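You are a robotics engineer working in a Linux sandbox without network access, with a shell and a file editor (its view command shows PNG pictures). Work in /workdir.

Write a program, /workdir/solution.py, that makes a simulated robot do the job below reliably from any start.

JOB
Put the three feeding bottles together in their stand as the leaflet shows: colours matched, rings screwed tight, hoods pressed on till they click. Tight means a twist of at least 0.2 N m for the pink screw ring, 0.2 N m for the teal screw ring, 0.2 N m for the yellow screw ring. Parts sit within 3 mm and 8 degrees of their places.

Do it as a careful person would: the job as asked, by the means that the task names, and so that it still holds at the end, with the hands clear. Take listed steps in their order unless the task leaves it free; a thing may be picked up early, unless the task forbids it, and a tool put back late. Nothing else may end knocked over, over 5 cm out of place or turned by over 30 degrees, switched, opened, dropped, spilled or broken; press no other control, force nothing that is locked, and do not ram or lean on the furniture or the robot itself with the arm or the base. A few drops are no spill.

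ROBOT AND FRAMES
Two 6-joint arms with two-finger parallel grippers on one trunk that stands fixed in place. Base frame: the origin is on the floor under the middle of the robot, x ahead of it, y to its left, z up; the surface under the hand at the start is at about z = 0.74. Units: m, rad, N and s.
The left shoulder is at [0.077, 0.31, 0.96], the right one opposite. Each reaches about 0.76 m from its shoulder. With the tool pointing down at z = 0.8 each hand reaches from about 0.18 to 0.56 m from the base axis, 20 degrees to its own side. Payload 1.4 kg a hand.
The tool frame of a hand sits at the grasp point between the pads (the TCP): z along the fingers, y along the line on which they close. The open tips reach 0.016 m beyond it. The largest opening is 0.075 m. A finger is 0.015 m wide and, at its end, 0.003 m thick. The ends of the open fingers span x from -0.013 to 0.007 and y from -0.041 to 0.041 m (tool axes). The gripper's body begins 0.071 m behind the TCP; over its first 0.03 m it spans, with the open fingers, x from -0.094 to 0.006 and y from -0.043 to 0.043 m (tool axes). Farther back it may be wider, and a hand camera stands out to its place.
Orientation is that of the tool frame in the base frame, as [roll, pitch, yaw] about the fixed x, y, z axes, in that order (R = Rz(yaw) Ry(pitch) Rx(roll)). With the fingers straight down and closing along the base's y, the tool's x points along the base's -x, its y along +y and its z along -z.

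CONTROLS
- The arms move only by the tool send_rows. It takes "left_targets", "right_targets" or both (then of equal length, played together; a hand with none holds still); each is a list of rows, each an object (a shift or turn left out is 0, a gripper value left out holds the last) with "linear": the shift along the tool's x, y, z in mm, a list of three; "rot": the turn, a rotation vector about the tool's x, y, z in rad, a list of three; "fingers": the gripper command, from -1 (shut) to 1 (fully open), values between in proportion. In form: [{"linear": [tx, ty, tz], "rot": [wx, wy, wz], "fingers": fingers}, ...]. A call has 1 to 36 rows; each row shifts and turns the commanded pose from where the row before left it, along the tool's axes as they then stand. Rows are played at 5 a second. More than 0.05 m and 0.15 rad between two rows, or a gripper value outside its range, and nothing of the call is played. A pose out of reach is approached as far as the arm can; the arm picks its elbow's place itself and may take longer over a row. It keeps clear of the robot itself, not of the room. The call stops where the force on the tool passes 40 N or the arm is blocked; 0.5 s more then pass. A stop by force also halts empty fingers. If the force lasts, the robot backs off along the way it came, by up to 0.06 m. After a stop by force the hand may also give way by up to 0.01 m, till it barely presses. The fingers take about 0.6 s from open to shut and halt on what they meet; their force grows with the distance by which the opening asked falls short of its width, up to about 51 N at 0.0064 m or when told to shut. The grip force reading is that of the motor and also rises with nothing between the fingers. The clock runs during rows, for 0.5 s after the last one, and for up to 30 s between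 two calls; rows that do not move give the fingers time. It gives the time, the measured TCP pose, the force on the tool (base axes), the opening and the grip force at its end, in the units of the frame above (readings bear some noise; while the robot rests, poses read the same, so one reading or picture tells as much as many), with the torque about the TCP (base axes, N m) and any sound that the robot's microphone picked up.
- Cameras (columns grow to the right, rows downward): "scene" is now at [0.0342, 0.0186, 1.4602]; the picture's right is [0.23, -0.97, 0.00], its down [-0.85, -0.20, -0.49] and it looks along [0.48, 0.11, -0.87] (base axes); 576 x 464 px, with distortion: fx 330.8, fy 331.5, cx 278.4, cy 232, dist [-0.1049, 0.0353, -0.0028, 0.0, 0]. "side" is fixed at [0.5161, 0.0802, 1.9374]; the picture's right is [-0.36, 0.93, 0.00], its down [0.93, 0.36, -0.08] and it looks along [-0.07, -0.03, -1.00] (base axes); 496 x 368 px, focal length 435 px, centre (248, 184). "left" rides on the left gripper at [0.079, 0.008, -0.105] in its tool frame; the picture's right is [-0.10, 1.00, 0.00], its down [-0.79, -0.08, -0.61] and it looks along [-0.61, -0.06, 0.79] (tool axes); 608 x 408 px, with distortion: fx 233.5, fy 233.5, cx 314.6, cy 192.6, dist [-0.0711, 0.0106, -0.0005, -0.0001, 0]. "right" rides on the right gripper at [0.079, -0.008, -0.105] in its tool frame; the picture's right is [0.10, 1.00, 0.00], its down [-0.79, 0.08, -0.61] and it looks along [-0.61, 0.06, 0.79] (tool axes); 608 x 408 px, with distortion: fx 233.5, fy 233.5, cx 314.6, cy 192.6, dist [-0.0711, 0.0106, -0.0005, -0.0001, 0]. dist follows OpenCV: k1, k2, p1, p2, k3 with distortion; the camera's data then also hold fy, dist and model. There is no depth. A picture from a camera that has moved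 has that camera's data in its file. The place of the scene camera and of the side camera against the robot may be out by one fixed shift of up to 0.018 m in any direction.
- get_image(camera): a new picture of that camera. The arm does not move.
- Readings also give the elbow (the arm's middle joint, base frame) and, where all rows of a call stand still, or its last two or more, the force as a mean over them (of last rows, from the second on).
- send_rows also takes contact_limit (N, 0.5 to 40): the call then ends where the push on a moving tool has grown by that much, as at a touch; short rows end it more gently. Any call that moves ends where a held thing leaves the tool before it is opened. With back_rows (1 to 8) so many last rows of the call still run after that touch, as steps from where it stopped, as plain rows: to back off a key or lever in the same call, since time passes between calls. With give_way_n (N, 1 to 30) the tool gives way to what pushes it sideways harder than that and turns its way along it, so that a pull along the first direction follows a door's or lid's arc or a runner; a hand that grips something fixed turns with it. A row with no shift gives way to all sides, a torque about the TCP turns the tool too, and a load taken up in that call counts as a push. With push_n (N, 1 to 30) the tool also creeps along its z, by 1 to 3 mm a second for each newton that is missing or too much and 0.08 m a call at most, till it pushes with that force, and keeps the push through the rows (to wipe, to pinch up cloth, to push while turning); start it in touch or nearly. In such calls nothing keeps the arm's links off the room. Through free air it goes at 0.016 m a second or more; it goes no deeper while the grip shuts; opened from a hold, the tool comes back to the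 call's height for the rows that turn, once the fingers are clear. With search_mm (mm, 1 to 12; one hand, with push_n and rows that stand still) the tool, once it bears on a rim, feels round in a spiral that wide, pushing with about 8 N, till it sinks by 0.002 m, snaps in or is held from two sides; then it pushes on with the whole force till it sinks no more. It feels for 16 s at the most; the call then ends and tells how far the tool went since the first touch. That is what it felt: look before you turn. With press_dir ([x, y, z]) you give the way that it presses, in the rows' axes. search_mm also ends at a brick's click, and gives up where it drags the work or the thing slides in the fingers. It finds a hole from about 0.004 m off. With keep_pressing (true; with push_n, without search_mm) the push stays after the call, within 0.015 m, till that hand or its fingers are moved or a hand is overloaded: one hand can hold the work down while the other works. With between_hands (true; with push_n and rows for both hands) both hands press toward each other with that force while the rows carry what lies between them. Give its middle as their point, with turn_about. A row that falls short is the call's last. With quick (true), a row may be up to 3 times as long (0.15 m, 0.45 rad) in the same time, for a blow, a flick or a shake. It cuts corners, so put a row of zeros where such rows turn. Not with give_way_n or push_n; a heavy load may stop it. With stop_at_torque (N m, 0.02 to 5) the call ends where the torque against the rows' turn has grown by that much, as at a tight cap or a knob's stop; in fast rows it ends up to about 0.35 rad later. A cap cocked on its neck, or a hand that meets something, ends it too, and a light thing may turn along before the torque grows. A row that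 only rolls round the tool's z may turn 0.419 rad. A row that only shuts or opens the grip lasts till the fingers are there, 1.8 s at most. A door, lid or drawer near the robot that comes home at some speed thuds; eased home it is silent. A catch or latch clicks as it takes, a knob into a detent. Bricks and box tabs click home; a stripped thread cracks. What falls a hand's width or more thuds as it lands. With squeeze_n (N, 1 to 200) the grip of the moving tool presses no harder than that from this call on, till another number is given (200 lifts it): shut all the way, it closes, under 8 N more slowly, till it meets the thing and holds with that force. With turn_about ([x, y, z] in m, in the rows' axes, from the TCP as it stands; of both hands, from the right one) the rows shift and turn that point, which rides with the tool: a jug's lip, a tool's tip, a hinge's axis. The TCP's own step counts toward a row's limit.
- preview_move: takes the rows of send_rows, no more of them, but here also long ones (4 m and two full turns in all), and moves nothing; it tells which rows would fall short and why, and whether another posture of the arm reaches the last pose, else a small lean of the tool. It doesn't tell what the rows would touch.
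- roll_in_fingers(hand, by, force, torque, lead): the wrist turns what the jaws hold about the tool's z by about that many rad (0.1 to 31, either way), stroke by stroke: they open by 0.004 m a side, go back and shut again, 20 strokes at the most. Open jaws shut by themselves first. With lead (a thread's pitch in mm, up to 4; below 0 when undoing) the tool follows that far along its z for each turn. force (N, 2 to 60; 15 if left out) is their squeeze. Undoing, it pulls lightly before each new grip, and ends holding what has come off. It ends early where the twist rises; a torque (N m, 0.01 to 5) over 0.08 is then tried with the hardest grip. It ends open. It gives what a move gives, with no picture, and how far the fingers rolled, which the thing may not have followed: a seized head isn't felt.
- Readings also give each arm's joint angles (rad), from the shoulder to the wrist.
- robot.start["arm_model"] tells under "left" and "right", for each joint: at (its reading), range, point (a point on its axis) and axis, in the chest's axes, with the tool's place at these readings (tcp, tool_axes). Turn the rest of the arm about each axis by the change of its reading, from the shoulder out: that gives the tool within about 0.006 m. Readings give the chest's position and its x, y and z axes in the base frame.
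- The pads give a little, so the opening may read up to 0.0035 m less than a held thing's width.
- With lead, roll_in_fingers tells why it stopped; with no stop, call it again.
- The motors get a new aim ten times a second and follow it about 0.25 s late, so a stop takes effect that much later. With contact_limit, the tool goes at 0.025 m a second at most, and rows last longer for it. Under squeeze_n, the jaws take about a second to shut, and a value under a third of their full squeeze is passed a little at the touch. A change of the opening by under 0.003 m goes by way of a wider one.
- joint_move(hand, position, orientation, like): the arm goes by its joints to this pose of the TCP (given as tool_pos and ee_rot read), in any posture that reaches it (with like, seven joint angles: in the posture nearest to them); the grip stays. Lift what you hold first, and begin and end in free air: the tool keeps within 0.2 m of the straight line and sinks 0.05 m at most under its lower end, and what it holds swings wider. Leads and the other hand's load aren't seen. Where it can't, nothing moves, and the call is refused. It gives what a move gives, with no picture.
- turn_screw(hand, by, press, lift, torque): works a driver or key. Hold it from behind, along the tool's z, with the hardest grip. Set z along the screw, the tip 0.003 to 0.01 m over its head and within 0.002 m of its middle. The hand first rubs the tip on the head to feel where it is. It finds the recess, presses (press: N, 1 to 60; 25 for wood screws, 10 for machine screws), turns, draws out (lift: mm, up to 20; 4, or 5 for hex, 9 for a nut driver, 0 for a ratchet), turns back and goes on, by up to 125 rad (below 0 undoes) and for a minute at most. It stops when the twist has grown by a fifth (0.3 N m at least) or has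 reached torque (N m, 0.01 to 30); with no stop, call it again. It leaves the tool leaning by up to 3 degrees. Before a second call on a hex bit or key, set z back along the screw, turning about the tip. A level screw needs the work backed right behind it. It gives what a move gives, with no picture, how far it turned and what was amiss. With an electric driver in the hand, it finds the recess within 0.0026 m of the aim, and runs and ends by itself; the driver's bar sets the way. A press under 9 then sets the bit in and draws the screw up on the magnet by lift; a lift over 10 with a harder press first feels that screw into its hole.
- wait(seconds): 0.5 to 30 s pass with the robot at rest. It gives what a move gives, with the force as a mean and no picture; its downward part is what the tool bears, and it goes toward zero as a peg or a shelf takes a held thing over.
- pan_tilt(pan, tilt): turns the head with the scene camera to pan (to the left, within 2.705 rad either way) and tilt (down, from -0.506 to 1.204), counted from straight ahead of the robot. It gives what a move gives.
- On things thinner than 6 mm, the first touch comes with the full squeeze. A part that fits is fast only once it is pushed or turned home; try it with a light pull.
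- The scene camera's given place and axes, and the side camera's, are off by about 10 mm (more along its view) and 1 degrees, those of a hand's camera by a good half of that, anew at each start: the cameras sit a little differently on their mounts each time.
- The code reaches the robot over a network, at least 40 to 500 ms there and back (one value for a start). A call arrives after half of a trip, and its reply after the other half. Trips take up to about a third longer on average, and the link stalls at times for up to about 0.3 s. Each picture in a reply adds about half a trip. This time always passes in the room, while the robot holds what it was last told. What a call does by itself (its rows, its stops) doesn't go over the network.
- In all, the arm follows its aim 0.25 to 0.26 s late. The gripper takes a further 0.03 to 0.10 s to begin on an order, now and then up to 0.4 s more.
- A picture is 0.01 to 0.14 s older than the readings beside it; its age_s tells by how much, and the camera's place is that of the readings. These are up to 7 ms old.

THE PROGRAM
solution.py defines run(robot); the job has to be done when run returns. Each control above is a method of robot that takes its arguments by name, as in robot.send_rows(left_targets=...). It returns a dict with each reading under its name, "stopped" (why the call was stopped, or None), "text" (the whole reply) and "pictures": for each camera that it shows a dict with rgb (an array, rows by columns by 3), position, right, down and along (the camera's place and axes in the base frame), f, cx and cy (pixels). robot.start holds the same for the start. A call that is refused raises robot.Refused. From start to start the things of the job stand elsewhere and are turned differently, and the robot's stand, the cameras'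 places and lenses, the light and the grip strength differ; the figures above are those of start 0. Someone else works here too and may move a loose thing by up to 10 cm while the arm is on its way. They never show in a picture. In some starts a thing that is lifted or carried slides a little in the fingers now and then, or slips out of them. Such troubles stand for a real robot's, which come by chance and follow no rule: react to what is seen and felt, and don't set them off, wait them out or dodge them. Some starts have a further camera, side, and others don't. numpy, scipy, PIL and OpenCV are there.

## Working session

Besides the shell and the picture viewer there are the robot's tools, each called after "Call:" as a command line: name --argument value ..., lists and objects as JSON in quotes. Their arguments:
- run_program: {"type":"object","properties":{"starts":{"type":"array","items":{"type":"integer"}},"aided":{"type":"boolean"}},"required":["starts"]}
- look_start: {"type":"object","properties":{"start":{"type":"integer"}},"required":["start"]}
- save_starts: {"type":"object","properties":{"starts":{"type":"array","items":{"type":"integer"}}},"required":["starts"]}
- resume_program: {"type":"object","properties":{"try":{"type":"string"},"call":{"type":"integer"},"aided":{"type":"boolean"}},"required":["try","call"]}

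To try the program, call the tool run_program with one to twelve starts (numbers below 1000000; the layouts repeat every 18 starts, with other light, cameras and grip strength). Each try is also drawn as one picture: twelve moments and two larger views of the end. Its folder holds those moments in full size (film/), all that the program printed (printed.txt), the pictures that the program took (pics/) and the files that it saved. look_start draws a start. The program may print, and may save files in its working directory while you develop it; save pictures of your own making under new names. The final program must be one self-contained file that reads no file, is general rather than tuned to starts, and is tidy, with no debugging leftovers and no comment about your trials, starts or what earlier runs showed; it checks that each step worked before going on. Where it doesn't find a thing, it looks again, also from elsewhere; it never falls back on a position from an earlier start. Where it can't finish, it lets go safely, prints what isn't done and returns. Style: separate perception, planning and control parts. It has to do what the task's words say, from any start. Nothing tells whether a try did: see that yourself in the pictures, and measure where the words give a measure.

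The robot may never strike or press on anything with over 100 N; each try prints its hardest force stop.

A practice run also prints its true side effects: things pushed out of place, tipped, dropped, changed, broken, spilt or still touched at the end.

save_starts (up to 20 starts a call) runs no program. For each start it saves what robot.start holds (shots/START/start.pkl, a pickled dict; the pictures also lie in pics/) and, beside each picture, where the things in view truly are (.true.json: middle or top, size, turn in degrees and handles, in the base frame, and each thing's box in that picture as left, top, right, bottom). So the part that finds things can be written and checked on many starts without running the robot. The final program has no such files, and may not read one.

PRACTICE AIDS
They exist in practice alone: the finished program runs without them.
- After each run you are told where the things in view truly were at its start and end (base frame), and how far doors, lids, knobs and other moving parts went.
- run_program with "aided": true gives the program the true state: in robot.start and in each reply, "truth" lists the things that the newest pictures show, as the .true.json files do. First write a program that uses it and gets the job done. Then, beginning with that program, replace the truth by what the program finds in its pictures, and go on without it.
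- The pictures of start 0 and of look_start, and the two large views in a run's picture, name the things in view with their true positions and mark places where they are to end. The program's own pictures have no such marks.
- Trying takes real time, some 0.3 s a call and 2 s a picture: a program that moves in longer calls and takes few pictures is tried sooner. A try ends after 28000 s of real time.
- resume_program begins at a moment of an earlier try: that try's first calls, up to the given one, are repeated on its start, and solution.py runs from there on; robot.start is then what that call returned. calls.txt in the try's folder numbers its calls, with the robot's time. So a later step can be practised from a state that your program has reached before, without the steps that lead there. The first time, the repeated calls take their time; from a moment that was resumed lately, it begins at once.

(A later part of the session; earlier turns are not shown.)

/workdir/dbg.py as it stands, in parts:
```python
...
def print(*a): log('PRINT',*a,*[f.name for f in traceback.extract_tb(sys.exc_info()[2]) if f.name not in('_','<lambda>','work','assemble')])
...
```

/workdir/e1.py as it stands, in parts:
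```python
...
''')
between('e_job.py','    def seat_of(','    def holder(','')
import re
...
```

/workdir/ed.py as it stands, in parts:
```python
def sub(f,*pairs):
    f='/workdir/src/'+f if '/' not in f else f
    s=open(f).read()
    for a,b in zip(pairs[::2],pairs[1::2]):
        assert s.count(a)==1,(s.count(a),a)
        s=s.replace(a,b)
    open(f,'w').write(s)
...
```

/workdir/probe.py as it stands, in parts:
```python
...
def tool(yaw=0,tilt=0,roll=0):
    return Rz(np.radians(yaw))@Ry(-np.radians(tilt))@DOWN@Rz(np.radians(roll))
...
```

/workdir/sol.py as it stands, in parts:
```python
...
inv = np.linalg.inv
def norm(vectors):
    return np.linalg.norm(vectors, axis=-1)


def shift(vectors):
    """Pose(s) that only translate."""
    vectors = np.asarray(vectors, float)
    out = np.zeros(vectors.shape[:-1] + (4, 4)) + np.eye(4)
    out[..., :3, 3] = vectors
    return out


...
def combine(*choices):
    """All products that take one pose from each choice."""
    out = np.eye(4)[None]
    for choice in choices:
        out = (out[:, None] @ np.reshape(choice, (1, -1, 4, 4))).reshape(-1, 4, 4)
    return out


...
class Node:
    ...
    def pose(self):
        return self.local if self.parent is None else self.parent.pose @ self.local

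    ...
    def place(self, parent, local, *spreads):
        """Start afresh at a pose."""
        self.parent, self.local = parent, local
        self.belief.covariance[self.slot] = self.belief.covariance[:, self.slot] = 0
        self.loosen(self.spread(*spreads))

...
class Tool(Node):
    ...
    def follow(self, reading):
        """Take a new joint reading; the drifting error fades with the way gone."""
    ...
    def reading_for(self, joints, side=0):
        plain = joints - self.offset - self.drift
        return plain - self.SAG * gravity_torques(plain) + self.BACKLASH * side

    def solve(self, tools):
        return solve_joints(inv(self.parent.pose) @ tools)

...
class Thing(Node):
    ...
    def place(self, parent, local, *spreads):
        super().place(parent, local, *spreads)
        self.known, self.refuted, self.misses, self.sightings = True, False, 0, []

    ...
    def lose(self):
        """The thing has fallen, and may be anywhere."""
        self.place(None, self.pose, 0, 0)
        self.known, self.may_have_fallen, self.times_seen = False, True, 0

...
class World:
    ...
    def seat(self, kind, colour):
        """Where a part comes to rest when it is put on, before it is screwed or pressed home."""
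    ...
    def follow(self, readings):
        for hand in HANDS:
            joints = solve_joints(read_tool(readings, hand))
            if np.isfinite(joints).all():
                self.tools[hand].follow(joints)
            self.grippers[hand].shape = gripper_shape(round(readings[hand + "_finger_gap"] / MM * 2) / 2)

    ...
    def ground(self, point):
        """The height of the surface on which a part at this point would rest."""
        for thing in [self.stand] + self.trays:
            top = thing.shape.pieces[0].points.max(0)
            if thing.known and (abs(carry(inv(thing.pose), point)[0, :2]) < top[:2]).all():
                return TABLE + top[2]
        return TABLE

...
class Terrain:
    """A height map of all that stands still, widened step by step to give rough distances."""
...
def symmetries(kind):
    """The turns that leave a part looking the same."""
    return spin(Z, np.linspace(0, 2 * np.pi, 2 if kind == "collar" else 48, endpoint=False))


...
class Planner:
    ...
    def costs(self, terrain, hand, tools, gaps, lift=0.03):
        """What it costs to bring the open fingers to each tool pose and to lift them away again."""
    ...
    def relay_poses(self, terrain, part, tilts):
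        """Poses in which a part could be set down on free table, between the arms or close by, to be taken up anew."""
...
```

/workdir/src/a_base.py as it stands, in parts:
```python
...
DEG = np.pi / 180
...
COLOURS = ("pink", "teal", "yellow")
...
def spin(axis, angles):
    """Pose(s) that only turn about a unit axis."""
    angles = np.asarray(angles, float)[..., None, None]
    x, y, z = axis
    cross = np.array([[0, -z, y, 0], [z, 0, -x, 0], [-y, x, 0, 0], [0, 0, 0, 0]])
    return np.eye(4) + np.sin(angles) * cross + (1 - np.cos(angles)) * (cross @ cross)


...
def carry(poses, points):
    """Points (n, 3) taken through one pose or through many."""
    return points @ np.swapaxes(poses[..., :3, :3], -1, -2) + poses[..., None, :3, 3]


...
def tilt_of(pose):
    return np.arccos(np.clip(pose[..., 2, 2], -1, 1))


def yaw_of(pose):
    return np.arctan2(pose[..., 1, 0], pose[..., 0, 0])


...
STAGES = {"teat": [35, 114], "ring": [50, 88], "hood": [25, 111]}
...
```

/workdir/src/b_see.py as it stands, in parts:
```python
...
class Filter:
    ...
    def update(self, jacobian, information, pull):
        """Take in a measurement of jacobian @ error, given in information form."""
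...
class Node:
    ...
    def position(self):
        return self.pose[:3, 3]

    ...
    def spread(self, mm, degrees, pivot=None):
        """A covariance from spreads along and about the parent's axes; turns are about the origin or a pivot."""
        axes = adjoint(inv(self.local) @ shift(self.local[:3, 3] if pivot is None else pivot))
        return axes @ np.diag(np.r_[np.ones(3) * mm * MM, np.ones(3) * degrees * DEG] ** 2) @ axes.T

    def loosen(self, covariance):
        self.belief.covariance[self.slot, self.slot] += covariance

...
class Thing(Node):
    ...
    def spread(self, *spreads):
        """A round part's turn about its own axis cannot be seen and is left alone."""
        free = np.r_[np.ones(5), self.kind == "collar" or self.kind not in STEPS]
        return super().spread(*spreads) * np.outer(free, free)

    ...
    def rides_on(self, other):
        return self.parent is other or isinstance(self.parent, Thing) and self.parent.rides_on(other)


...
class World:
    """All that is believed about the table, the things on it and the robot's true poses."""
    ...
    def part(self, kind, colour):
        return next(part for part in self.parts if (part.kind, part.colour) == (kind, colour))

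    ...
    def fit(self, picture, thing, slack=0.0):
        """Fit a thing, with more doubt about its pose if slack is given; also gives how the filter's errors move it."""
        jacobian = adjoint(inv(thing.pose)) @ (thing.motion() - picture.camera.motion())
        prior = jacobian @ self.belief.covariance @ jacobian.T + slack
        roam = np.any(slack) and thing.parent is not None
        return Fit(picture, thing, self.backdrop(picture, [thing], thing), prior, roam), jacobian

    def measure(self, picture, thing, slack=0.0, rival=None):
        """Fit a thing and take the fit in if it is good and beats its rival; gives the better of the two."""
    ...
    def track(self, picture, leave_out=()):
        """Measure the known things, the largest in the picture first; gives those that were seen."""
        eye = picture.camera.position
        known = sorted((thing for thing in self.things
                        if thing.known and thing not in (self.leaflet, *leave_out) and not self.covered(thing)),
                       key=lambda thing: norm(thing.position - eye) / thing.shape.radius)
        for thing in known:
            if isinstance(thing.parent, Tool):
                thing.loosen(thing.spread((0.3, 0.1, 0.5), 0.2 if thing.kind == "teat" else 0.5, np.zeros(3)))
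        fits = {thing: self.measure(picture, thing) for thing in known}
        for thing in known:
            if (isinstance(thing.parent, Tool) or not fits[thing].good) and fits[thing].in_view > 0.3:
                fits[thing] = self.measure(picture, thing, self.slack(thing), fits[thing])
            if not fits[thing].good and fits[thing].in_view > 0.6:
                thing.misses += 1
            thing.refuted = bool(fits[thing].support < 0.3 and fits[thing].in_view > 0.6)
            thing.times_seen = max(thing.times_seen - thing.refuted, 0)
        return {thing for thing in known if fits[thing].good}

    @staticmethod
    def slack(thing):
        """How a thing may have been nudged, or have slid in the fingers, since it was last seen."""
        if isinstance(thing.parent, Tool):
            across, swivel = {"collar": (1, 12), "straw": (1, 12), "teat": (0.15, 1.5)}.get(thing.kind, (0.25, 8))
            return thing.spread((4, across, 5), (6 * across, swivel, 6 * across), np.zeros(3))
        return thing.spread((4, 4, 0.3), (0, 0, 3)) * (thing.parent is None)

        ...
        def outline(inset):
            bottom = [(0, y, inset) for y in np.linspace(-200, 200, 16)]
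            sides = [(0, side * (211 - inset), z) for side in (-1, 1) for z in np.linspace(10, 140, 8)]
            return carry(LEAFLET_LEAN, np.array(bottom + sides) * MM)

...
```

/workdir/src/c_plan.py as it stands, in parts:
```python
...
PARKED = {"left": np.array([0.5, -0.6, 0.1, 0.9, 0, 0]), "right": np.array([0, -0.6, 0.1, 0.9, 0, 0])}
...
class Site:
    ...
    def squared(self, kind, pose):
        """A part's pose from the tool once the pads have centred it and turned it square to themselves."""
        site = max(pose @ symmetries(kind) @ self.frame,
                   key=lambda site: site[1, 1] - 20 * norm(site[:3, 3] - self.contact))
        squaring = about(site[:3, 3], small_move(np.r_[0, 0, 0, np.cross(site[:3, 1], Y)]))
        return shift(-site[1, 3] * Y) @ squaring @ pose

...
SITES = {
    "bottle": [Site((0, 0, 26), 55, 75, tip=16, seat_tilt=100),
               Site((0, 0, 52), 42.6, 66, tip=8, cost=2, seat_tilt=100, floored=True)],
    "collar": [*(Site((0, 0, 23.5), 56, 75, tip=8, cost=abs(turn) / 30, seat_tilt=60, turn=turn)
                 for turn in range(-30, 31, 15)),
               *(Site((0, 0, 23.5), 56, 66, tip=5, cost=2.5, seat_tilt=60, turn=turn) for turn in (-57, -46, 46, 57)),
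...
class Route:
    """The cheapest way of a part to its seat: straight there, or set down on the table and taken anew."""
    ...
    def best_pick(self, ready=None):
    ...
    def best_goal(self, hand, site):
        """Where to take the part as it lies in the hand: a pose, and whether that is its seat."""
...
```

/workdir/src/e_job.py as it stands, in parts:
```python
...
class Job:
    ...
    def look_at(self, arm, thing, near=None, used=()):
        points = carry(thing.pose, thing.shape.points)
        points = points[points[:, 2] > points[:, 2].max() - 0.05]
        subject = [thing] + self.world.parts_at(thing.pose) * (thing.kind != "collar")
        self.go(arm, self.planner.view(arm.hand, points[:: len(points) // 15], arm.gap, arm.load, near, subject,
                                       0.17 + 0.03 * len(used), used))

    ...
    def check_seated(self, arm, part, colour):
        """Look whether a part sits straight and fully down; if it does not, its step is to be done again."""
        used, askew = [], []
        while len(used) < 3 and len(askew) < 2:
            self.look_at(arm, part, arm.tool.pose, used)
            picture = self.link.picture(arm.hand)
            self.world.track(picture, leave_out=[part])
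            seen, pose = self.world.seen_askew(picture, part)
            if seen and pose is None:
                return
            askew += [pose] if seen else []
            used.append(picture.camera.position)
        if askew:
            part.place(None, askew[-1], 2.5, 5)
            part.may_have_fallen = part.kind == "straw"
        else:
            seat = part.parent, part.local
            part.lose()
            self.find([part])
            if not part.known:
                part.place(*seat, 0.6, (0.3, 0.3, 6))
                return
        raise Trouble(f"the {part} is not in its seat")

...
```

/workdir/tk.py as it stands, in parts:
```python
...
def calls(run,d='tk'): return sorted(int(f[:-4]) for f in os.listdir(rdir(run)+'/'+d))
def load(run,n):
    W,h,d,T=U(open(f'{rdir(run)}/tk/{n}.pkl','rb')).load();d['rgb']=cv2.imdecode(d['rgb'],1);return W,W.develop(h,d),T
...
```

```bash
cd /workdir; cat ed.py; cat t64.py; sed -n 280,320p src/a_base.py; grep -n "class Filter" -A95 src/b_see.py | sed -n 1,175p
```

```text
def sub(f,*pairs):
    f='/workdir/src/'+f if '/' not in f else f
    s=open(f).read()
    for a,b in zip(pairs[::2],pairs[1::2]):
        assert s.count(a)==1,(s.count(a),a)
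        s=s.replace(a,b)
    open(f,'w').write(s)
def between(f,a,b,new):
    f='/workdir/src/'+f
    s=open(f).read();assert s.count(a)==1,(s.count(a),a);i=s.index(a);j=s.index(b,i+1) if b else len(s)
    open(f,'w').write(s[:i]+new+s[j:])
# kinematic rehearsal of turning up toppled parts
from rp import *
import sys,time
r=get('052_139');W=r.W;rg=np.random.default_rng(int(sys.argv[1]))
for kind,tilt in eval(sys.argv[2]):
    r.assemble(18);k=STEPS.index(kind)
    for p in W.parts[3*k+3:]: p.known=False;p.parent=None
    t=W.parts[3*k];t.lose();PL=Planner(W);TR=Terrain(W)
    while 1:
        xy=rg.uniform((.28,-.3),(.62,.45));
        if (TR.heights(np.r_[xy,0]+revolve([(.025,0),(0,0)],np.arange(8)*np.pi/4))[:,4]<TABLE+.012).all(): break
    yaw=rg.uniform(0,360);R=spin(Z,yaw*DEG)@spin(X,tilt*DEG);out=[];t0=time.time()
    for i in range(5):
        t.place(None,shift(np.r_[xy,W.ground(np.r_[xy,0])-carry(R,t.shape.points)[:,2].min()])@R,1,1)
        if not i: print(kind,tilt,xy*1000,int(yaw),end=': ')
        pk=Route(PL,t,W.seat(kind,'pink')).best_pick()
        if not pk.hand: print('NO PICK');break
        T=t.pose@pk.grasp;tool=W.tools[pk.hand];tool.follow(tool.reading_for(tool.solve(T)));t.place(tool,pk.site.squared(kind,inv(pk.grasp)),1,1)
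        g,fin=Route(PL,t,W.seat(kind,'pink')).best_goal(pk.hand,pk.site);tool.follow(PARKED[pk.hand])
        print('[%s s%s c%.0f t%d i%d -> t%d tool %d]'%(pk.hand[0],SITES[kind].index(pk.site) if pk.site in SITES[kind] else 'P',pk.cost,180-tilt_of(T)/DEG,np.arcsin(T[2,1])/DEG,round(tilt_of(g)/DEG),180-tilt_of(g@inv(t.local))/DEG),end=' ',flush=True)
        if fin: print('SEAT %.0fs'%(time.time()-t0));break
        xy=g[:2,3];tl=tilt_of(g)/DEG;yaw=np.arctan2(g[0,2],-g[1,2]);R=spin(Z,yaw)@spin(X,DEG*(0 if tl<dict(hood=44,teat=55,ring=70)[kind] else min(dict(hood=(111,138,170),teat=(114,),ring=(90,180) if tl<97 else (180,))[kind],key=lambda a:abs(a-tl))))
    else: print('LOOP')
    """What a hand's camera sees of its gripper at an opening in millimetres."""
    body = finger_pieces(gap, FINGER[4:]) + [block((-20, 6), (-46, 46), (-68, -52)),
                                             block((-94, 6), (-46, 46), (-84, -68)),
                                             block((-74, -14), (-30, 30), (-135, -84))]
    return Shape(finger_pieces(gap + 0.5, FINGER[:5]) + [piece._replace(sharp=False) for piece in body])


# how a thing may rest on a level surface: tilt about its x axis, spread of that tilt (degrees) and of its height (mm)
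UPRIGHT, PROPPED, PERCHED, ACROSS = (0, 0.4, 0.4), (20, 10, 3), (0, 12, 6), (72, 10, 4)
RESTS = {
    "bottle": [UPRIGHT, (90, 3, 3)],
    "collar": [(0, 4, 4), (60, 9, 4), (180, 5, 3)],
    "straw": [(78, 5, 3), (180, 3, 2)],
    "teat": [UPRIGHT, PROPPED, (114, 8, 3)],
    "ring": [UPRIGHT, PROPPED, (90, 4, 2), (180, 6, 2)],
    "hood": [UPRIGHT, PROPPED, (108, 11, 3), (140, 10, 3), (170, 10, 3)],
}
# a cup-shaped part that has toppled is turned up in stages: tilts from which it tips upright, and at which it lies
STAGES = {"teat": [35, 114], "ring": [50, 88], "hood": [25, 111]}
# height of each part's centre over the centre of its bottle, once in place
SEATS = {"collar": 17.3 * MM, "straw": 33 * MM, "teat": 84 * MM, "ring": 59 * MM, "hood": 90 * MM}
BOTTLE_IN_WELL = 68 * MM
RING_ON_THREAD = 65 * MM
HOOD_ON_RING = 95 * MM
THREAD_PITCH = 4 * MM
THREAD_TURN = 535 * DEG
TIGHT = 0.35

# heights over a part's resting place: clear of all, about to touch, as far as the fingers take it, and still good;
# and how far aside it is tried again if it catches
Entry = namedtuple("Entry", "clear touch aim good aside")
ENTRIES = {kind: Entry(*np.array(lengths) * MM) for kind, lengths in {
    "bottle": (40, 29, -3, 11, 3.2), "collar": (45, 27, 2, 14, 0), "straw": (84, 30, 14, 24, 5),
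    "teat": (28, 15, 1, 4.4, 2.4), "ring": (60, 17, 0, 5, 2.2), "hood": (48, 9, -1, 3, 2.5)}.items()}


def usual_rests(kind):
    return RESTS.get(kind, [UPRIGHT])[:2 if kind == "collar" else 1]



150:class Filter:
151-    def __init__(self):
152-        self.nodes = []
153-        self.covariance = np.zeros((0, 0))
154-
155-    def add(self, node, size):
156-        self.nodes.append(node)
157-        self.covariance = np.pad(self.covariance, (0, size))
158-        return slice(len(self.covariance) - size, len(self.covariance))
159-
160-    def update(self, jacobian, information, pull):
161-        """Take in a measurement of jacobian @ error, given in information form."""
162-        cross = self.covariance @ jacobian.T
163-        gain = cross @ inv(np.eye(len(pull)) + information @ jacobian @ cross)
164-        covariance = self.covariance - gain @ information @ cross.T
165-        self.covariance = (covariance + covariance.T) / 2
166-        correction = gain @ pull
167-        for node in self.nodes:
168-            node.nudge(correction[node.slot])
169-
170-
171-class Node:
172-    """A pose relative to a parent; its error is a small move in its own axes."""
173-
174-    def __init__(self, belief, size=6):
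175-        self.belief = belief
176-        self.slot = belief.add(self, size)
177-        self.parent = None
178-        self.local = np.eye(4)
179-
180-    @property
181-    def pose(self):
182-        return self.local if self.parent is None else self.parent.pose @ self.local
183-
184-    @property
185-    def position(self):
186-        return self.pose[:3, 3]
187-
188-    def place(self, parent, local, *spreads):
189-        """Start afresh at a pose."""
190-        self.parent, self.local = parent, local
191-        self.belief.covariance[self.slot] = self.belief.covariance[:, self.slot] = 0
192-        self.loosen(self.spread(*spreads))
193-
194-    def spread(self, mm, degrees, pivot=None):
195-        """A covariance from spreads along and about the parent's axes; turns are about the origin or a pivot."""
196-        axes = adjoint(inv(self.local) @ shift(self.local[:3, 3] if pivot is None else pivot))
197-        return axes @ np.diag(np.r_[np.ones(3) * mm * MM, np.ones(3) * degrees * DEG] ** 2) @ axes.T
198-
199-    def loosen(self, covariance):
200-        self.belief.covariance[self.slot, self.slot] += covariance
201-
202-    def change_axes(self, change):
203-        """Move the pose by a known change in its own axes."""
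204-        carried, covariance = adjoint(inv(change)), self.belief.covariance
205-        covariance[self.slot] = carried @ covariance[self.slot]
206-        covariance[:, self.slot] = covariance[:, self.slot] @ carried.T
207-        self.local = self.local @ change
208-
209-    def nudge(self, delta):
210-        self.local = self.local @ small_move(delta)
211-
212-    def own_motion(self):
213-        return adjoint(self.pose)
214-
215-    def motion(self):
216-        """How the errors of the whole filter move this pose in the base frame."""
217-        out = np.zeros((6, len(self.belief.covariance))) if self.parent is None else self.parent.motion()
218-        out[:, self.slot] = self.own_motion()
219-        return out
220-
221-
222-class Camera(Node):
223-    def __init__(self, belief):
224-        super().__init__(belief)
225-        self.wood = (0.165, 0.28, 5.1)
226-        self.picture = None
227-
228-
229-class Tool(Node):
230-    """Where a hand truly is: the joint readings plus offsets, sag and an error that drifts with posture."""
231-
232-    OFFSET_SPREAD = np.array([12, 12, 15, 30, 35, 25]) * 1e-3
233-    DRIFT_SPREAD = np.array([1.5, 1.5, 2, 3, 3, 3]) * 1e-3
234-    SAG = np.array([0, 0.8, 0, 8.5, 13, 0]) * 1e-3
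235-    BACKLASH = np.array([2.8, 0.9, 0.3, 0.3, 1.1, 0.8]) * 1e-3
236-
237-    def __init__(self, belief, hand):
238-        super().__init__(belief, 12)
239-        self.parent = Node(belief)
240-        self.parent.place(None, shift(ARM_BASE[hand]) @ spin(Y, -DEG), 4, (0.4, 0.5, 0))
241-        self.loosen(np.diag(np.r_[self.OFFSET_SPREAD, self.DRIFT_SPREAD] ** 2))
242-        self.offset, self.drift, self.reading, self.bend, self.side = np.zeros((5, 6))
243-
244-    @property
245-    def joints(self):
```

```bash
cd /workdir; cat > t71.py <<'E'
from tk import *
W,p,T=load('054_138',155);P=Planner(W);part=[x for x in W.parts if x.parent is not None][0];print(part)
Te=Terrain(W);Ps=shift(.06*Z)@combine(P.relay_poses(Te,part,[100]),symmetries(part.kind)[::2]);k=P.costs(Te,'left',Ps@inv(part.local),.04);print(k.min())
E
python3 t71.py; nproc; for d in runs/*/tk; do echo -n "$(basename $(dirname $d)):$(ls $d | wc -l) "; done; grep -n "class Thing" -A75 src/b_see.py
```

```text
white teat
inf
2
034_start14:31 034_start5:103 034_start6:91 035_start0:64 035_start11:211 035_start14:177 035_start2:53 035_start5:59 035_start6:61 036_start37:3 036_start38:248 036_start39:239 036_start40:33 036_start41:167 036_start43:209 036_start44:262 036_start45:29 036_start47:9 036_start49:5 036_start51:161 036_start52:12 037_start38:44 039_start54:191 039_start55:185 039_start57:177 039_start59:171 039_start60:172 039_start61:214 039_start62:139 039_start63:253 039_start64:177 039_start65:182 039_start68:186 039_start69:174 040_start62:0 041_start60:0 041_start61:0 041_start62:0 041_start63:0 042_start62:0 043_start69:0 044_start62:0 044_start69:0 045_start62:0 045_start69:0 046_start72:34 046_start73:31 046_start76:27 046_start78:29 046_start79:37 046_start80:56 046_start81:82 046_start82:60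 046_start85:69 046_start87:40 046_start88:70 046_start89:67 047_start103:198 047_start104:164 047_start105:182 047_start106:182 047_start107:193 047_start90:183 047_start91:192 047_start92:187 047_start94:183 047_start97:247 047_start98:246 047_start99:242 048_start107:14 049_start114:167 049_start115:214 049_start116:181 049_start117:227 049_start118:181 049_start119:200 049_start120:197 049_start121:199 049_start122:185 049_start123:179 049_start124:202 049_start125:190 050_start116:56 050_start80:61 050_start98:61 054_start136:66 054_start137:162 054_start138:41 054_start141:62 280:class Thing(Node):
281-    def __init__(self, belief, kind, colour):
282-        super().__init__(belief)
283-        self.kind, self.colour, self.shape = kind, colour, SHAPES.get(kind)
284-        self.known = self.may_have_fallen = self.refuted = False
285-        self.misses = self.times_seen = 0
286-        self.sightings, self.tried_grasps = [], []
287-
288-    def __str__(self):
289-        return f"{self.colour} {self.kind}"
290-
291-    def spread(self, *spreads):
292-        """A round part's turn about its own axis cannot be seen and is left alone."""
293-        free = np.r_[np.ones(5), self.kind == "collar" or self.kind not in STEPS]
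294-        return super().spread(*spreads) * np.outer(free, free)
295-
296-    def place(self, parent, local, *spreads):
297-        super().place(parent, local, *spreads)
298-        self.known, self.refuted, self.misses, self.sightings = True, False, 0, []
299-
300-    @property
301-    def lost(self):
302-        return self.misses > 0 or self.times_seen < 2
303-
304-    @property
305-    def leeway(self):
306-        """How far from its last place the thing may turn up."""
307-        return np.inf if self.misses > 3 or self.times_seen < 2 else max(0.13 * self.lost, 2 * self.shape.radius)
308-
309-    def lose(self):
310-        """The thing has fallen, and may be anywhere."""
311-        self.place(None, self.pose, 0, 0)
312-        self.known, self.may_have_fallen, self.times_seen = False, True, 0
313-
314-    def rides_on(self, other):
315-        return self.parent is other or isinstance(self.parent, Thing) and self.parent.rides_on(other)
316-
317-
318-# ======================================================================================
319-# Perception: fitting one thing to one picture
320-# ======================================================================================
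321-
322-def best_shift(picture, own, others, reach, spread=np.inf):
323-    """Slide patches over the colour classes: the best shift, the pixels explained, and their share."""
324-    window = Window(picture, own, reach + 3)
325-    own_depth, other_depth = window.depth(own), window.depth(others)
326-    inside = np.isfinite(own_depth)
327-    open_view = window.cut(picture.valid) & (other_depth > np.median([patch.depth for patch in own]))
328-    core = (slice(reach, -reach),) * 2
329-    score = 0
330-    for colour in sorted({patch.colour for patch in own}):
331-        taken = grow(window.mask([patch for patch in others if patch.colour == colour]), 1)
332-        evidence = (2 * window.cut(picture.classes[colour]) - 1) * (open_view & ~taken)
333-        template = inside & (window.depth([patch for patch in own if patch.colour == colour]) == own_depth)
334-        score = score + cv2.matchTemplate(evidence, template[core].astype(np.float32), cv2.TM_CCORR)
335-        if colour == own[0].colour:
336-            band = grow(inside, 3) & ~grow(inside, 1)
337-            score -= cv2.matchTemplate(np.maximum(evidence, 0), band[core].astype(np.float32), cv2.TM_CCORR)
338-    area = max(inside[core].sum(), 1)
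339-    steps = np.arange(-reach, reach + 1)
340-    row, column = np.unravel_index(np.argmax(score - 0.01 * area * (steps**2 + steps[:, None] ** 2) / spread**2),
341-                                   score.shape)
342-    return np.array([steps[column], steps[row]], float), score[row, column], score[row, column] / area
343-
344-
345-class Fit:
346-    """The small move of a thing that lays its outline on the colour edges of a picture."""
347-
348-    EDGE_NOISE = 1.2
349-    MODEL_ERROR = np.r_[[0.25 * MM] * 3, [0.1 * DEG] * 3]
350-    ROUGHNESS = {"tube tray": 6, "post tray": 6}
351-    # clear plastic mirrors its surroundings near its outline and loses its colour there
352-    FRINGE = {"bottle": 8 * MM, "hood": 3 * MM}
353-
354-    def __init__(self, picture, thing, others, prior, roam=False):
355-        self.picture, self.thing, self.others = picture, thing, others
```

```bash
cd /workdir; cp -r src src_054; python3 - <<'E'
from ed import *
sub('b_see.py','''        fits = {thing: self.measure(picture, thing) for thing in known}
        for thing in known:
            if (isinstance''','''        fits = {thing: self.measure(picture, thing) for thing in known}
        if self.stand.known and self.stand_shown_by_parts(picture, fits):
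            known.remove(self.stand)
            self.stand.misses = 0
        for thing in known:
            if (isinstance''',
'''        return {thing for thing in known if fits[thing].good}

''','''        return {thing for thing in fits if fits[thing].good}

    def stand_shown_by_parts(self, picture, fits):
        """Whether most parts in the stand are seen, if need be after a push to it; shadows falsify its own outline."""
        shown = [part for part in fits if part.rides_on(self.stand) and part.colour in COLOURS
                 and fits[part].in_view > 0.5]

        def missed():
            return [part for part in shown if not fits[part].good]

        def on_two_bottles(parts):
            return len({part.colour for part in parts}) > 1

        if 2 * len(missed()) > len(shown) and on_two_bottles(missed()):
            before = self.belief.covariance.copy()
            self.stand.loosen(self.stand.spread((10, 10, 0), (0, 0, 4)))
            found = [part for part in missed() if self.fit(picture, part)[0].good and fits[part].support < 0.35]
            if on_two_bottles(found):
                fits.update({part: self.measure(picture, part) for part in dict.fromkeys(found + shown)})
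            else:
                self.belief.covariance = before
        return 2 * len(missed()) < len(shown)

''')
sub('e_job.py','''        while len(used) < 3 and len(askew) < 2:
            self.look_at(arm, part, arm.tool.pose, used)''','''        while len(used) < 4 and len(askew) < 2:
            self.look_at(arm, part, arm.tool.pose if len(used) < 2 else None, used)''')
sub('a_base.py','"teat": [35, 114]','"teat": [35, 118]')
E
python3 build.py >/dev/null; cat > t72.py <<'E'
from tk import *
import sys,time
o=World.stand_shown_by_parts;L={}
def w(s,p,f):
    a=s.stand.position;L['n']=' '.join('%s%s%.1f'%(x.colour[0],x.kind[0],f[x].support) for x in f if x.rides_on(s.stand) and x.colour in COLOURS and f[x].in_view>.5);r=o(s,p,f);L['d']=(s.stand.position-a)*1000;L['r']=r;return r
World.stand_shown_by_parts=w
run=sys.argv[1]
for n in [c for c in calls(run) if int(sys.argv[2])<=c<=int(sys.argv[3])]:
    W,p,T=load(run,n);s=W.stand;b=s.position*1000;W.track(p)
    if L['n']: print(n,b[:2],'->',s.position[:2]*1000,'%.1f'%(yaw_of(s.pose)/DEG),L['r'],L['d'][:2],L['n'])
E
python3 t72.py 054_137 230 345 & python3 t72.py 054_137 397 450 > /tmp/o2; wait; cat /tmp/o2
```

```text
232 [483.8 187. ] -> [483.8 187. ] 100.2 True [0. 0.] tc0.8 yc0.9
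234 [483.8 187. ] -> [483.8 186.9] 100.2 True [0. 0.] yc0.9
236 [483.8 186.9] -> [483.9 186.7] 100.1 True [0. 0.] pc0.9 tc0.9 yc0.9
238 [470.7 184.6] -> [483.6 186.9] 100.2 True [10.2  1.5] tb0.1 tc0.0 yb0.1 yc0.0
240 [473.4 185.4] -> [485.1 186.9] 100.0 True [12.9  1.4] pc0.1 tc0.2
244 [472.5 185. ] -> [468.6 182.3] 99.7 False [0. 0.] pc0.0
248 [468.7 182.4] -> [468.7 182.3] 99.7 False [0. 0.] pc0.0
251 [468.6 182.3] -> [466.2 182.2] 100.0 False [0. 0.] yb0.2 yc0.1 pc0.0
253 [466.2 182.2] -> [483.4 185.2] 100.0 True [17.3  2.7] tc0.1 pc0.1 yc0.0
255 [466.2 182.5] -> [466.2 182.6] 100.0 False [0. 0.] yc0.0
291 [466.6 182.7] -> [466.4 182.4] 99.9 False [0. 0.] pc0.1
293 [466.4 182.4] -> [466.3 182.5] 100.0 False [0. 0.] pc0.0
299 [466.3 182.5] -> [466.3 182.4] 99.9 False [0. 0.] pc0.0
301 [466.3 182.4] -> [481.  184.9] 100.5 True [13.8  1.7] tc0.2 pc0.0
313 [466.4 183.5] -> [483.1 185.4] 100.2 True [16.7  1.8] tc0.1 yc0.1 pc0.0
319 [464.7 183.9] -> [464.7 183.6] 99.9 False [0. 0.] tc0.0
330 [464.7 183.6] -> [482.1 184.7] 100.0 True [17.4  1. ] tb0.4 tc0.3 yc0.1
332 [464.7 183.6] -> [464.7 183.6] 99.9 False [0. 0.] tc0.0 yc0.1
334 [464.7 183.6] -> [464.7 183.6] 99.9 False [0. 0.] tb0.0 tc0.1
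336 [464.7 183.6] -> [481.7 186.1] 100.0 True [16.6  2.6] pc0.2 tc0.1 yc0.1
338 [465.1 183.6] -> [481.5 185.8] 100.0 True [16.5  2.2] tc0.1 yc0.1 pc0.1
340 [465.  183.6] -> [465.  183.6] 99.9 False [0. 0.] tb0.3 tc0.1
342 [465.  183.6] -> [480.3 185.6] 100.2 True [14.4  1.7] tc0.1 yc0.3
344 [465.7 183.8] -> [465.8 183.8] 99.8 False [0. 0.] yc0.2
397 [475.7 184.5] -> [476.4 184.5] 99.9 False [0. 0.] yc0.0 tc0.0 pc0.0
399 [476.4 184.5] -> [476.2 184.3] 100.0 False [0. 0.] tc0.1 yc0.0 pc0.1
401 [476.2 184.3] -> [454.9 190.1] 105.7 True [-21.5   6.2] yc0.0 tc0.1 pc0.1
403 [476.5 183.9] -> [456.9 189.4] 105.8 True [-19.7   5.9] pc0.3 tc0.1 yc0.0
405 [476.7 183.6] -> [476.9 184.6] 100.4 False [0. 0.] tc0.4 pc0.6
410 [476.9 184.7] -> [476.9 184.6] 100.4 False [0. 0.] tc0.4 yc0.0 pc0.3
419 [476.9 184.6] -> [458.1 189.1] 105.3 True [-19.6   4.9] tc0.0 yc0.0 pc0.1
421 [476.8 184.6] -> [476.9 184.7] 100.4 False [0. 0.] tb0.2 tc0.0
423 [476.9 184.7] -> [476.9 184.7] 100.4 False [0. 0.] tc0.0 pc0.4
425 [476.9 184.7] -> [477.2 184.8] 100.4 False [0. 0.] tb0.1 tc0.0 pc0.1
427 [477.2 184.8] -> [477.4 184.9] 100.4 False [0. 0.] pc0.3 tc0.0 yc0.0
429 [444.6 185.9] -> [445.3 185.9] 106.1 False [0. 0.] yc0.1
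431 [445.3 185.9] -> [446.2 184.7] 106.6 False [0. 0.] yb0.1 yc0.0 tc0.0 pc0.6
433 [446.2 184.7] -> [447.8 182.6] 107.1 False [0. 0.] tb0.1 yc0.0 tc0.1 pc0.4
435 [447.8 182.6] -> [447.6 175.7] 106.1 False [0. 0.] tc0.0 pc0.3 yc0.1
437 [447.6 175.7] -> [448.  175.5] 106.1 False [0. 0.] yc0.2
439 [448.  175.5] -> [448.1 175.4] 106.1 False [0. 0.] yc0.0
441 [448.1 175.4] -> [450.5 178.8] 106.7 False [0. 0.] tc0.0 yc0.1
443 [450.5 178.8] -> [446.1 177.3] 106.3 False [0. 0.] tb0.4 tc0.0 pc0.7 yc0.1
445 [446.1 177.3] -> [446.1 177.3] 106.3 False [0. 0.] yc0.1
447 [446.1 177.3] -> [446.1 177.3] 106.3 False [0. 0.] yc0.0
```

```bash
cd /workdir; python3 - <<'E'
from ed import *
sub('b_see.py','''        if self.stand.known and self.stand_shown_by_parts(picture, fits):
            known.remove(self.stand)
            self.stand.misses = 0
''','''        if any(part.rides_on(self.stand) for part in known) and self.follow_stand(picture, fits):
            known.remove(self.stand)
            self.stand.misses = 0
''','''    def stand_shown_by_parts(self, picture, fits):
        """Whether most parts in the stand are seen, if need be after a push to it; shadows falsify its own outline."""
''','''    def follow_stand(self, picture, fits):
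        """Follow a laden stand by the parts in it, as shadows falsify its outline; tells whether its place is sure."""
''','''        return 2 * len(missed()) < len(shown)
''','''        own = fits[self.stand]
        return 2 * len(missed()) < len(shown) if shown else own.support > 0.42 and own.surprise < 25
''')
E
python3 build.py >/dev/null; cat > t73.py <<'E'
from tk import *
import sys,time
o=World.follow_stand;L={}
def w(s,p,f):
    a=s.stand.position;L['n']=' '.join('%s%s%.1f'%(x.colour[0],x.kind[0],f[x].support) for x in f if x.rides_on(s.stand) and x.colour in COLOURS and f[x].in_view>.5);st=f[s.stand];r=o(s,p,f);L['d']=(s.stand.position-a)*1000;L['r']=r
    L['alt']=None
    if r and not st.good and st.in_view>.3:
        g=s.fit(p,s.stand,s.slack(s.stand))[0]
        if g.good: L['alt']='own %.2f alt %.2f %s'%(st.support,g.support,g.delta[:2]*1000)
    return r
World.follow_stand=w
for run in sys.argv[1:]:
  k=0;t0=time.time()
  for n in calls(run)[18:]:
    try: W,p,T=load(run,n)
    except Exception as e: continue
    L.clear();s=W.stand;b=s.position*1000;W.track(p);k+=1
    if L and (norm(L['d'])>.01 or L['alt'] or norm(s.position*1000-b)>3): print(run,n,b[:2],'->',s.position[:2]*1000,L['r'],L['d'][:2],L['n'],L['alt'],flush=True)
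  print(run,k,'%.0fs'%(time.time()-t0))
E
timeout 280 python3 t73.py 049_114 049_116 049_118 049_120 049_122 049_124 > /tmp/o1 2>&1 & timeout 280 python3 t73.py 049_115 049_117 049_119 049_121 049_123 049_125 > /tmp/o2 2>&1; wait; cat /tmp/o1 /tmp/o2 | cut -c1-170
```

```text
049_114 149 44s
049_116 163 43s
049_118 163 42s
049_120 179 49s
049_122 167 53s
049_124 302 [514.3  70.4] -> [514.3  70.4] True [0. 0.] pc0.7 own 0.55 alt 0.59 [0.1 1.5]
049_124 716 [515.4  70.5] -> [515.4  70.5] True [0. 0.] tc0.6 tr0.8 own 0.55 alt 0.60 [-0.4 -1.4]
049_115 374 [595.4 128.4] -> [595.5 128.3] True [0. 0.]  own 0.54 alt 0.56 [ 0.3 -0.3]
049_115 196 62s
049_117 209 64s
049_119 294 [479.1 198. ] -> [479.1 198. ] True [0. 0.] yc0.9 tc0.9 pc0.9 own 0.22 alt 0.59 [-0.   4.8]
049_119 381 [478.4 198.1] -> [478.5 198.2] True [0. 0.] yc0.9 tc0.9 pc0.8 own 0.48 alt 0.68 [0.5 5.4]
049_119 464 [478.1 198.2] -> [478.  197.6] True [0. 0.] tc0.8 pc0.8 yc0.8 tr0.8 own 0.27 alt 0.56 [-0.   6.4]
049_119 508 [479.  199.2] -> [478.9 199.3] True [0. 0.] pc0.8 pr0.8 tr0.9 own 0.40 alt 0.59 [-1.2  6.9]
049_119 518 [472.5 197. ] -> [476.3 197. ] True [0. 0.] pr0.8 None
049_119 524 [477.5 197.9] -> [482.2 199.9] True [4.5 1.7] pc0.1 pr0.4 tr0.1 None
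049_119 694 [479.  198.4] -> [479.5 198.3] True [0. 0.] yc0.8 tc0.8 yr0.7 tr0.9 pr0.9 own 0.43 alt 0.59 [0.6 5.5]
049_119 182 48s
049_121 115 [506.4 121.5] -> [509.2 119.2] True [0. 0.] tb0.6 yb0.4 None
049_121 875 [513.7 118.5] -> [513.8 118.5] True [0. 0.]  own 0.51 alt 0.58 [0.3 0.8]
```

```bash
cd /workdir; cat > t74.py <<'E'
from tk import *
import sys,time
S.STAGES['teat']=eval(sys.argv[1])
rg=np.random.default_rng(0)
for n in (88,129,177):
    W,p,T=load('054_141',n);W.track(p);PL=Planner(W)
    for h in W.parts:
        if h.parent is not None: h.lose()
    t=max((x for x in W.parts if x.kind=='teat'),key=lambda x:tilt_of(x.pose));print(n,int(tilt_of(t.pose)/DEG),end=': ');t0=time.time()
    for i in range(4):
        pk=Route(PL,t,W.seat('teat','teal')).best_pick()
        if not pk.hand: print('NO PICK');break
        T=t.pose@pk.grasp;tool=W.tools[pk.hand];tool.follow(tool.reading_for(tool.solve(T)));t.place(tool,pk.site.squared('teat',inv(pk.grasp)),1,1)
        g,fin=Route(PL,t,W.seat('teat','teal')).best_goal(pk.hand,pk.site);tool.follow(PARKED[pk.hand])
        print('[%s s%s c%.0f t%d i%d loc %d -> t%d tool %d]'%(pk.hand[0],SITES['teat'].index(pk.site) if pk.site in SITES['teat'] else 'P',pk.cost,180-tilt_of(T)/DEG,np.arcsin(T[2,1])/DEG,180-tilt_of(t.local)/DEG,round(tilt_of(g)/DEG),180-tilt_of(g@inv(t.local))/DEG),end=' ',flush=True)
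        if fin: print('SEAT %.0fs'%(time.time()-t0));break
        xy=g[:2,3];tl=tilt_of(g)/DEG;yaw=np.arctan2(g[0,2],-g[1,2]);R=spin(Z,yaw)@spin(X,DEG*(0 if tl<55 else 118.5))@spin(Z,rg.uniform(0,6))
        t.place(None,shift(np.r_[xy,W.ground(np.r_[xy,0])-carry(R,t.shape.points)[:,2].min()-.0007])@R,1,1)
    else: print('LOOP')
E
timeout 100 python3 t74.py "[35,118]" > /tmp/o1 2>&1 & timeout 100 python3 t74.py "[45,118]" >/tmp/o2 2>&1; wait; cat /tmp/o1 /tmp/o2; sed -n 1,140p src/c_plan.py; grep -n '"teat"' src/a_base.py
```

```text
88 118: [r s0 c53 t37 i11 loc 90 -> t35 tool 55] [l s0 c2 t6 i0 loc 6 -> t0 tool 6] SEAT 7s
129 118: [l s0 c39 t16 i-1 loc 102 -> t118 tool 15] [l s0 c24 t28 i2 loc 90 -> t35 tool 54] [l s0 c2 t6 i0 loc 6 -> t0 tool 6] SEAT 11s
177 118: [l s0 c25 t52 i0 loc 66 -> t0 tool 66] SEAT 3s
88 118: [r s0 c51 t37 i11 loc 90 -> t45 tool 45] [l s0 c2 t24 i0 loc 24 -> t0 tool 24] SEAT 7s
129 118: [l s0 c38 t16 i-1 loc 102 -> t45 tool 57] [l s0 c2 t6 i0 loc 6 -> t0 tool 6] SEAT 6s
177 118: [l s0 c25 t52 i0 loc 66 -> t0 tool 66] SEAT 3s
# ======================================================================================
# Planning: collisions
# ======================================================================================

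def lattice(xs, ys, zs, step):
    return np.array(list(product(*(np.linspace(a, b, 1 + int(np.ceil((b - a) / step))) for a, b in (xs, ys, zs)))))


def finger_section(z):
    """Back, front and thickness of a finger at a depth along the tool's z, all in millimetres."""
    depths, *columns = np.array(FINGER[::-1]).T
    return [np.interp(z, depths, column) for column in columns]


def hand_cloud():
    """Points on the shut gripper, and the way each one goes as it opens."""
    finger = np.concatenate([lattice((back, front), (0, thickness), (z, z), 16)
                             for z in (16, 12, 6, 0, -7, -15, -24, -31, -38, -46, -54)
                             for back, front, thickness in [finger_section(z)]])
    body = np.concatenate([lattice((-94, 6), (-46, 46), (-70, -70), 20), lattice((20, 60), (-10, 10), (-104, -104), 20),
                           lattice((-9, 15), (-16, 16), (-18, 8), 16) + CAMERA_AT,
                           revolve([(33, z) for z in (-90, -112, -135)], np.arange(8) * np.pi / 4) - 44 * X])
    sides = np.repeat([0.5, -0.5, 0], [len(finger), len(finger), len(body)])
    return np.r_[finger, finger * (1, -1, 1), body] * MM, sides[:, None] * Y


HAND_CLOUD, HAND_OPENING = hand_cloud()
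WRIST_CLOUD = lattice((-35, 110), (-42, 42), (-38, 100), 45) * MM
FOREARM_CLOUD = lattice((60, 210), (-38, 38), (20, 20), 38) * MM
ROOMY = 26 * MM
# one arm waits in this posture while the other works
PARKED = {"left": np.array([0.5, -0.6, 0.1, 0.9, 0, 0]), "right": np.array([0, -0.6, 0.1, 0.9, 0, 0])}


class Terrain:
    """A height map of all that stands still, widened step by step to give rough distances."""

    CELL = 2 * MM
    CORNER = np.array([-0.05, -0.75])
    SIZE = np.array([600, 925])
    WIDENINGS = (1, 1, 2, 3, 5)
    DISTANCES = np.float32([-1, 1 * MM, 3 * MM, 6 * MM, 11 * MM, 19 * MM])
    TRUNK = block((-50, 165), (-500, 500), (0, 850)).points * MM

    def __init__(self, world, leave_out=(), towers=None):
        """With towers, the bottles are taken to stand in their wells already, up to that height."""
        table, half = world.table
        solids = [carry(table, block((-1, 1), (side * half[1], side * 1.5), (0, 2)).points) for side in (-1, 1)]
        for thing in world.things:
            if thing.known and thing not in leave_out and not isinstance(thing.parent, Tool):
                solids += np.split(carry(thing.pose, thing.shape.points), thing.shape.starts[1:-1])
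        if towers:
            solids += [world.well(colour)[:3, 3] * (1, 1, 0) + solid([(0.03, towers)]).points for colour in COLOURS]
        levels = [np.full(self.SIZE, TABLE, np.float32)]
        for points in sorted(solids + [self.TRUNK], key=lambda points: points[:, 2].max()):
            cells = ((points[:, :2] - self.CORNER) / self.CELL * 16).astype(np.int32)[:, ::-1]
            cv2.fillConvexPoly(levels[0], cv2.convexHull(cells), max(points[:, 2].max(), TABLE), shift=4)
        for cells in self.WIDENINGS:
            disc = np.hypot(*np.ogrid[-cells:cells + 1, -cells:cells + 1]) < cells + 0.3
            levels.append(cv2.dilate(levels[-1], disc.view(np.uint8)))
        self.levels = np.stack(levels, -1)

    def heights(self, points):
        cells = np.clip((points[..., :2] - self.CORNER) / self.CELL + 0.5, 0, self.SIZE - 1).astype(np.int32)
        return self.levels[cells[..., 0], cells[..., 1]]

    def clearance(self, points, upward=1.0):
        """The least distance of each cloud of points from the terrain; headroom counts upward times."""
        headroom = (points[..., 2:].astype(np.float32) - self.heights(points)).min(-2)
        return np.minimum(np.maximum(upward * headroom, self.DISTANCES).min(-1), ROOMY)


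# ======================================================================================
# Planning: ways to hold each part
# ======================================================================================

@dataclass(frozen=True)
class Site:
    """A place on a part at which the fingers may close, in millimetres and degrees."""
    at: tuple
    width: float
    opening: float
    tip: float
    cost: float = 0.0
    seat_tilt: float = -1.0
    turn: float = 0.0
    roll: float = 0.0
    floored: bool = False
    firmness: float = 1.0

    @property
    def contact(self):
        """The site as seen from the tool."""
        return np.array([-2, 0, 16 - self.tip]) * MM

    @property
    def frame(self):
        return shift(np.array(self.at) * MM) @ spin(Z, self.turn * DEG) @ spin(X, self.roll * DEG)

    def makeshift(self, gap):
        """The same site, good for nothing but setting the part down to take it anew."""
        return replace(self, width=gap / MM, seat_tilt=-1)

    def squared(self, kind, pose):
        """A part's pose from the tool once the pads have centred it and turned it square to themselves."""
        site = max(pose @ symmetries(kind) @ self.frame,
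                   key=lambda site: site[1, 1] - 20 * norm(site[:3, 3] - self.contact))
        squaring = about(site[:3, 3], small_move(np.r_[0, 0, 0, np.cross(site[:3, 1], Y)]))
        return shift(-site[1, 3] * Y) @ squaring @ pose

    def grasp(self, tilt):
        """The tool's pose on the part. Its tips pass the site by tip; if floored, they go no lower when tilted."""
        corners = np.array([(x, 0, z) for z, *xs, _ in FINGER[:3] for x in xs]) * MM - self.contact
        lift = self.floored * max((corners @ (np.sin(tilt), 0, np.cos(tilt))).max() - self.tip * MM, 0)
        ahead = self.floored * 2.5 * MM * np.sin(tilt)
        return self.frame @ shift((ahead, 0, lift)) @ spin(Y, -tilt) @ DOWN @ shift(-self.contact)

    def fouls(self, points):
        """Whether points of the part, given from the tool, meet the gripper anywhere but at the pads."""
        x, y, z = points.T / MM
        back, front, thickness = finger_section(z)
        beside = (abs(y) > self.width / 2 + 2) & (abs(y) < self.opening / 2 + thickness + 2)
        return (((beside | (z < -48)) & (z < 17.5) & (x > back - 1.5) & (x < front + 1.5)).any()
                or norm(points / MM - CAMERA_AT).min() < 22)

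    def room(self, points):
        """How far points of the part, given from the tool, stay from the open fingers."""
        x, y, z = points.T / MM
        back, front, thickness = finger_section(z)
        inside = self.opening / 2 - abs(y)
        return np.max([back - x, x - front, inside, -inside - thickness, z - 16], 0).min()

    def pinched(self, points, margin):
        """The width of what lies between the pads, were these larger by a margin all round."""
        x, y, z = points.T / MM
        back, front, _ = finger_section(z)
        between = (abs(y) < self.opening / 2) & (np.max([back - x, x - front, z - 16], 0) < margin)
        return np.ptp(y[between]) if between.any() else 0.0


33:STEPS = ("bottle", "collar", "straw", "teat", "ring", "hood")
247:    "teat": Shape([solid([(21.3, 0.4), (21.3, 2.5)]), solid([(17.3, 2.5), (17.8, 12), (14.8, 19), (7, 26)]),
293:    "teat": [UPRIGHT, PROPPED, (114, 8, 3)],
298:STAGES = {"teat": [35, 118], "ring": [50, 88], "hood": [25, 111]}
300:SEATS = {"collar": 17.3 * MM, "straw": 33 * MM, "teat": 84 * MM, "ring": 59 * MM, "hood": 90 * MM}
313:    "teat": (28, 15, 1, 4.4, 2.4), "ring": (60, 17, 0, 5, 2.2), "hood": (48, 9, -1, 3, 2.5)}.items()}
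```

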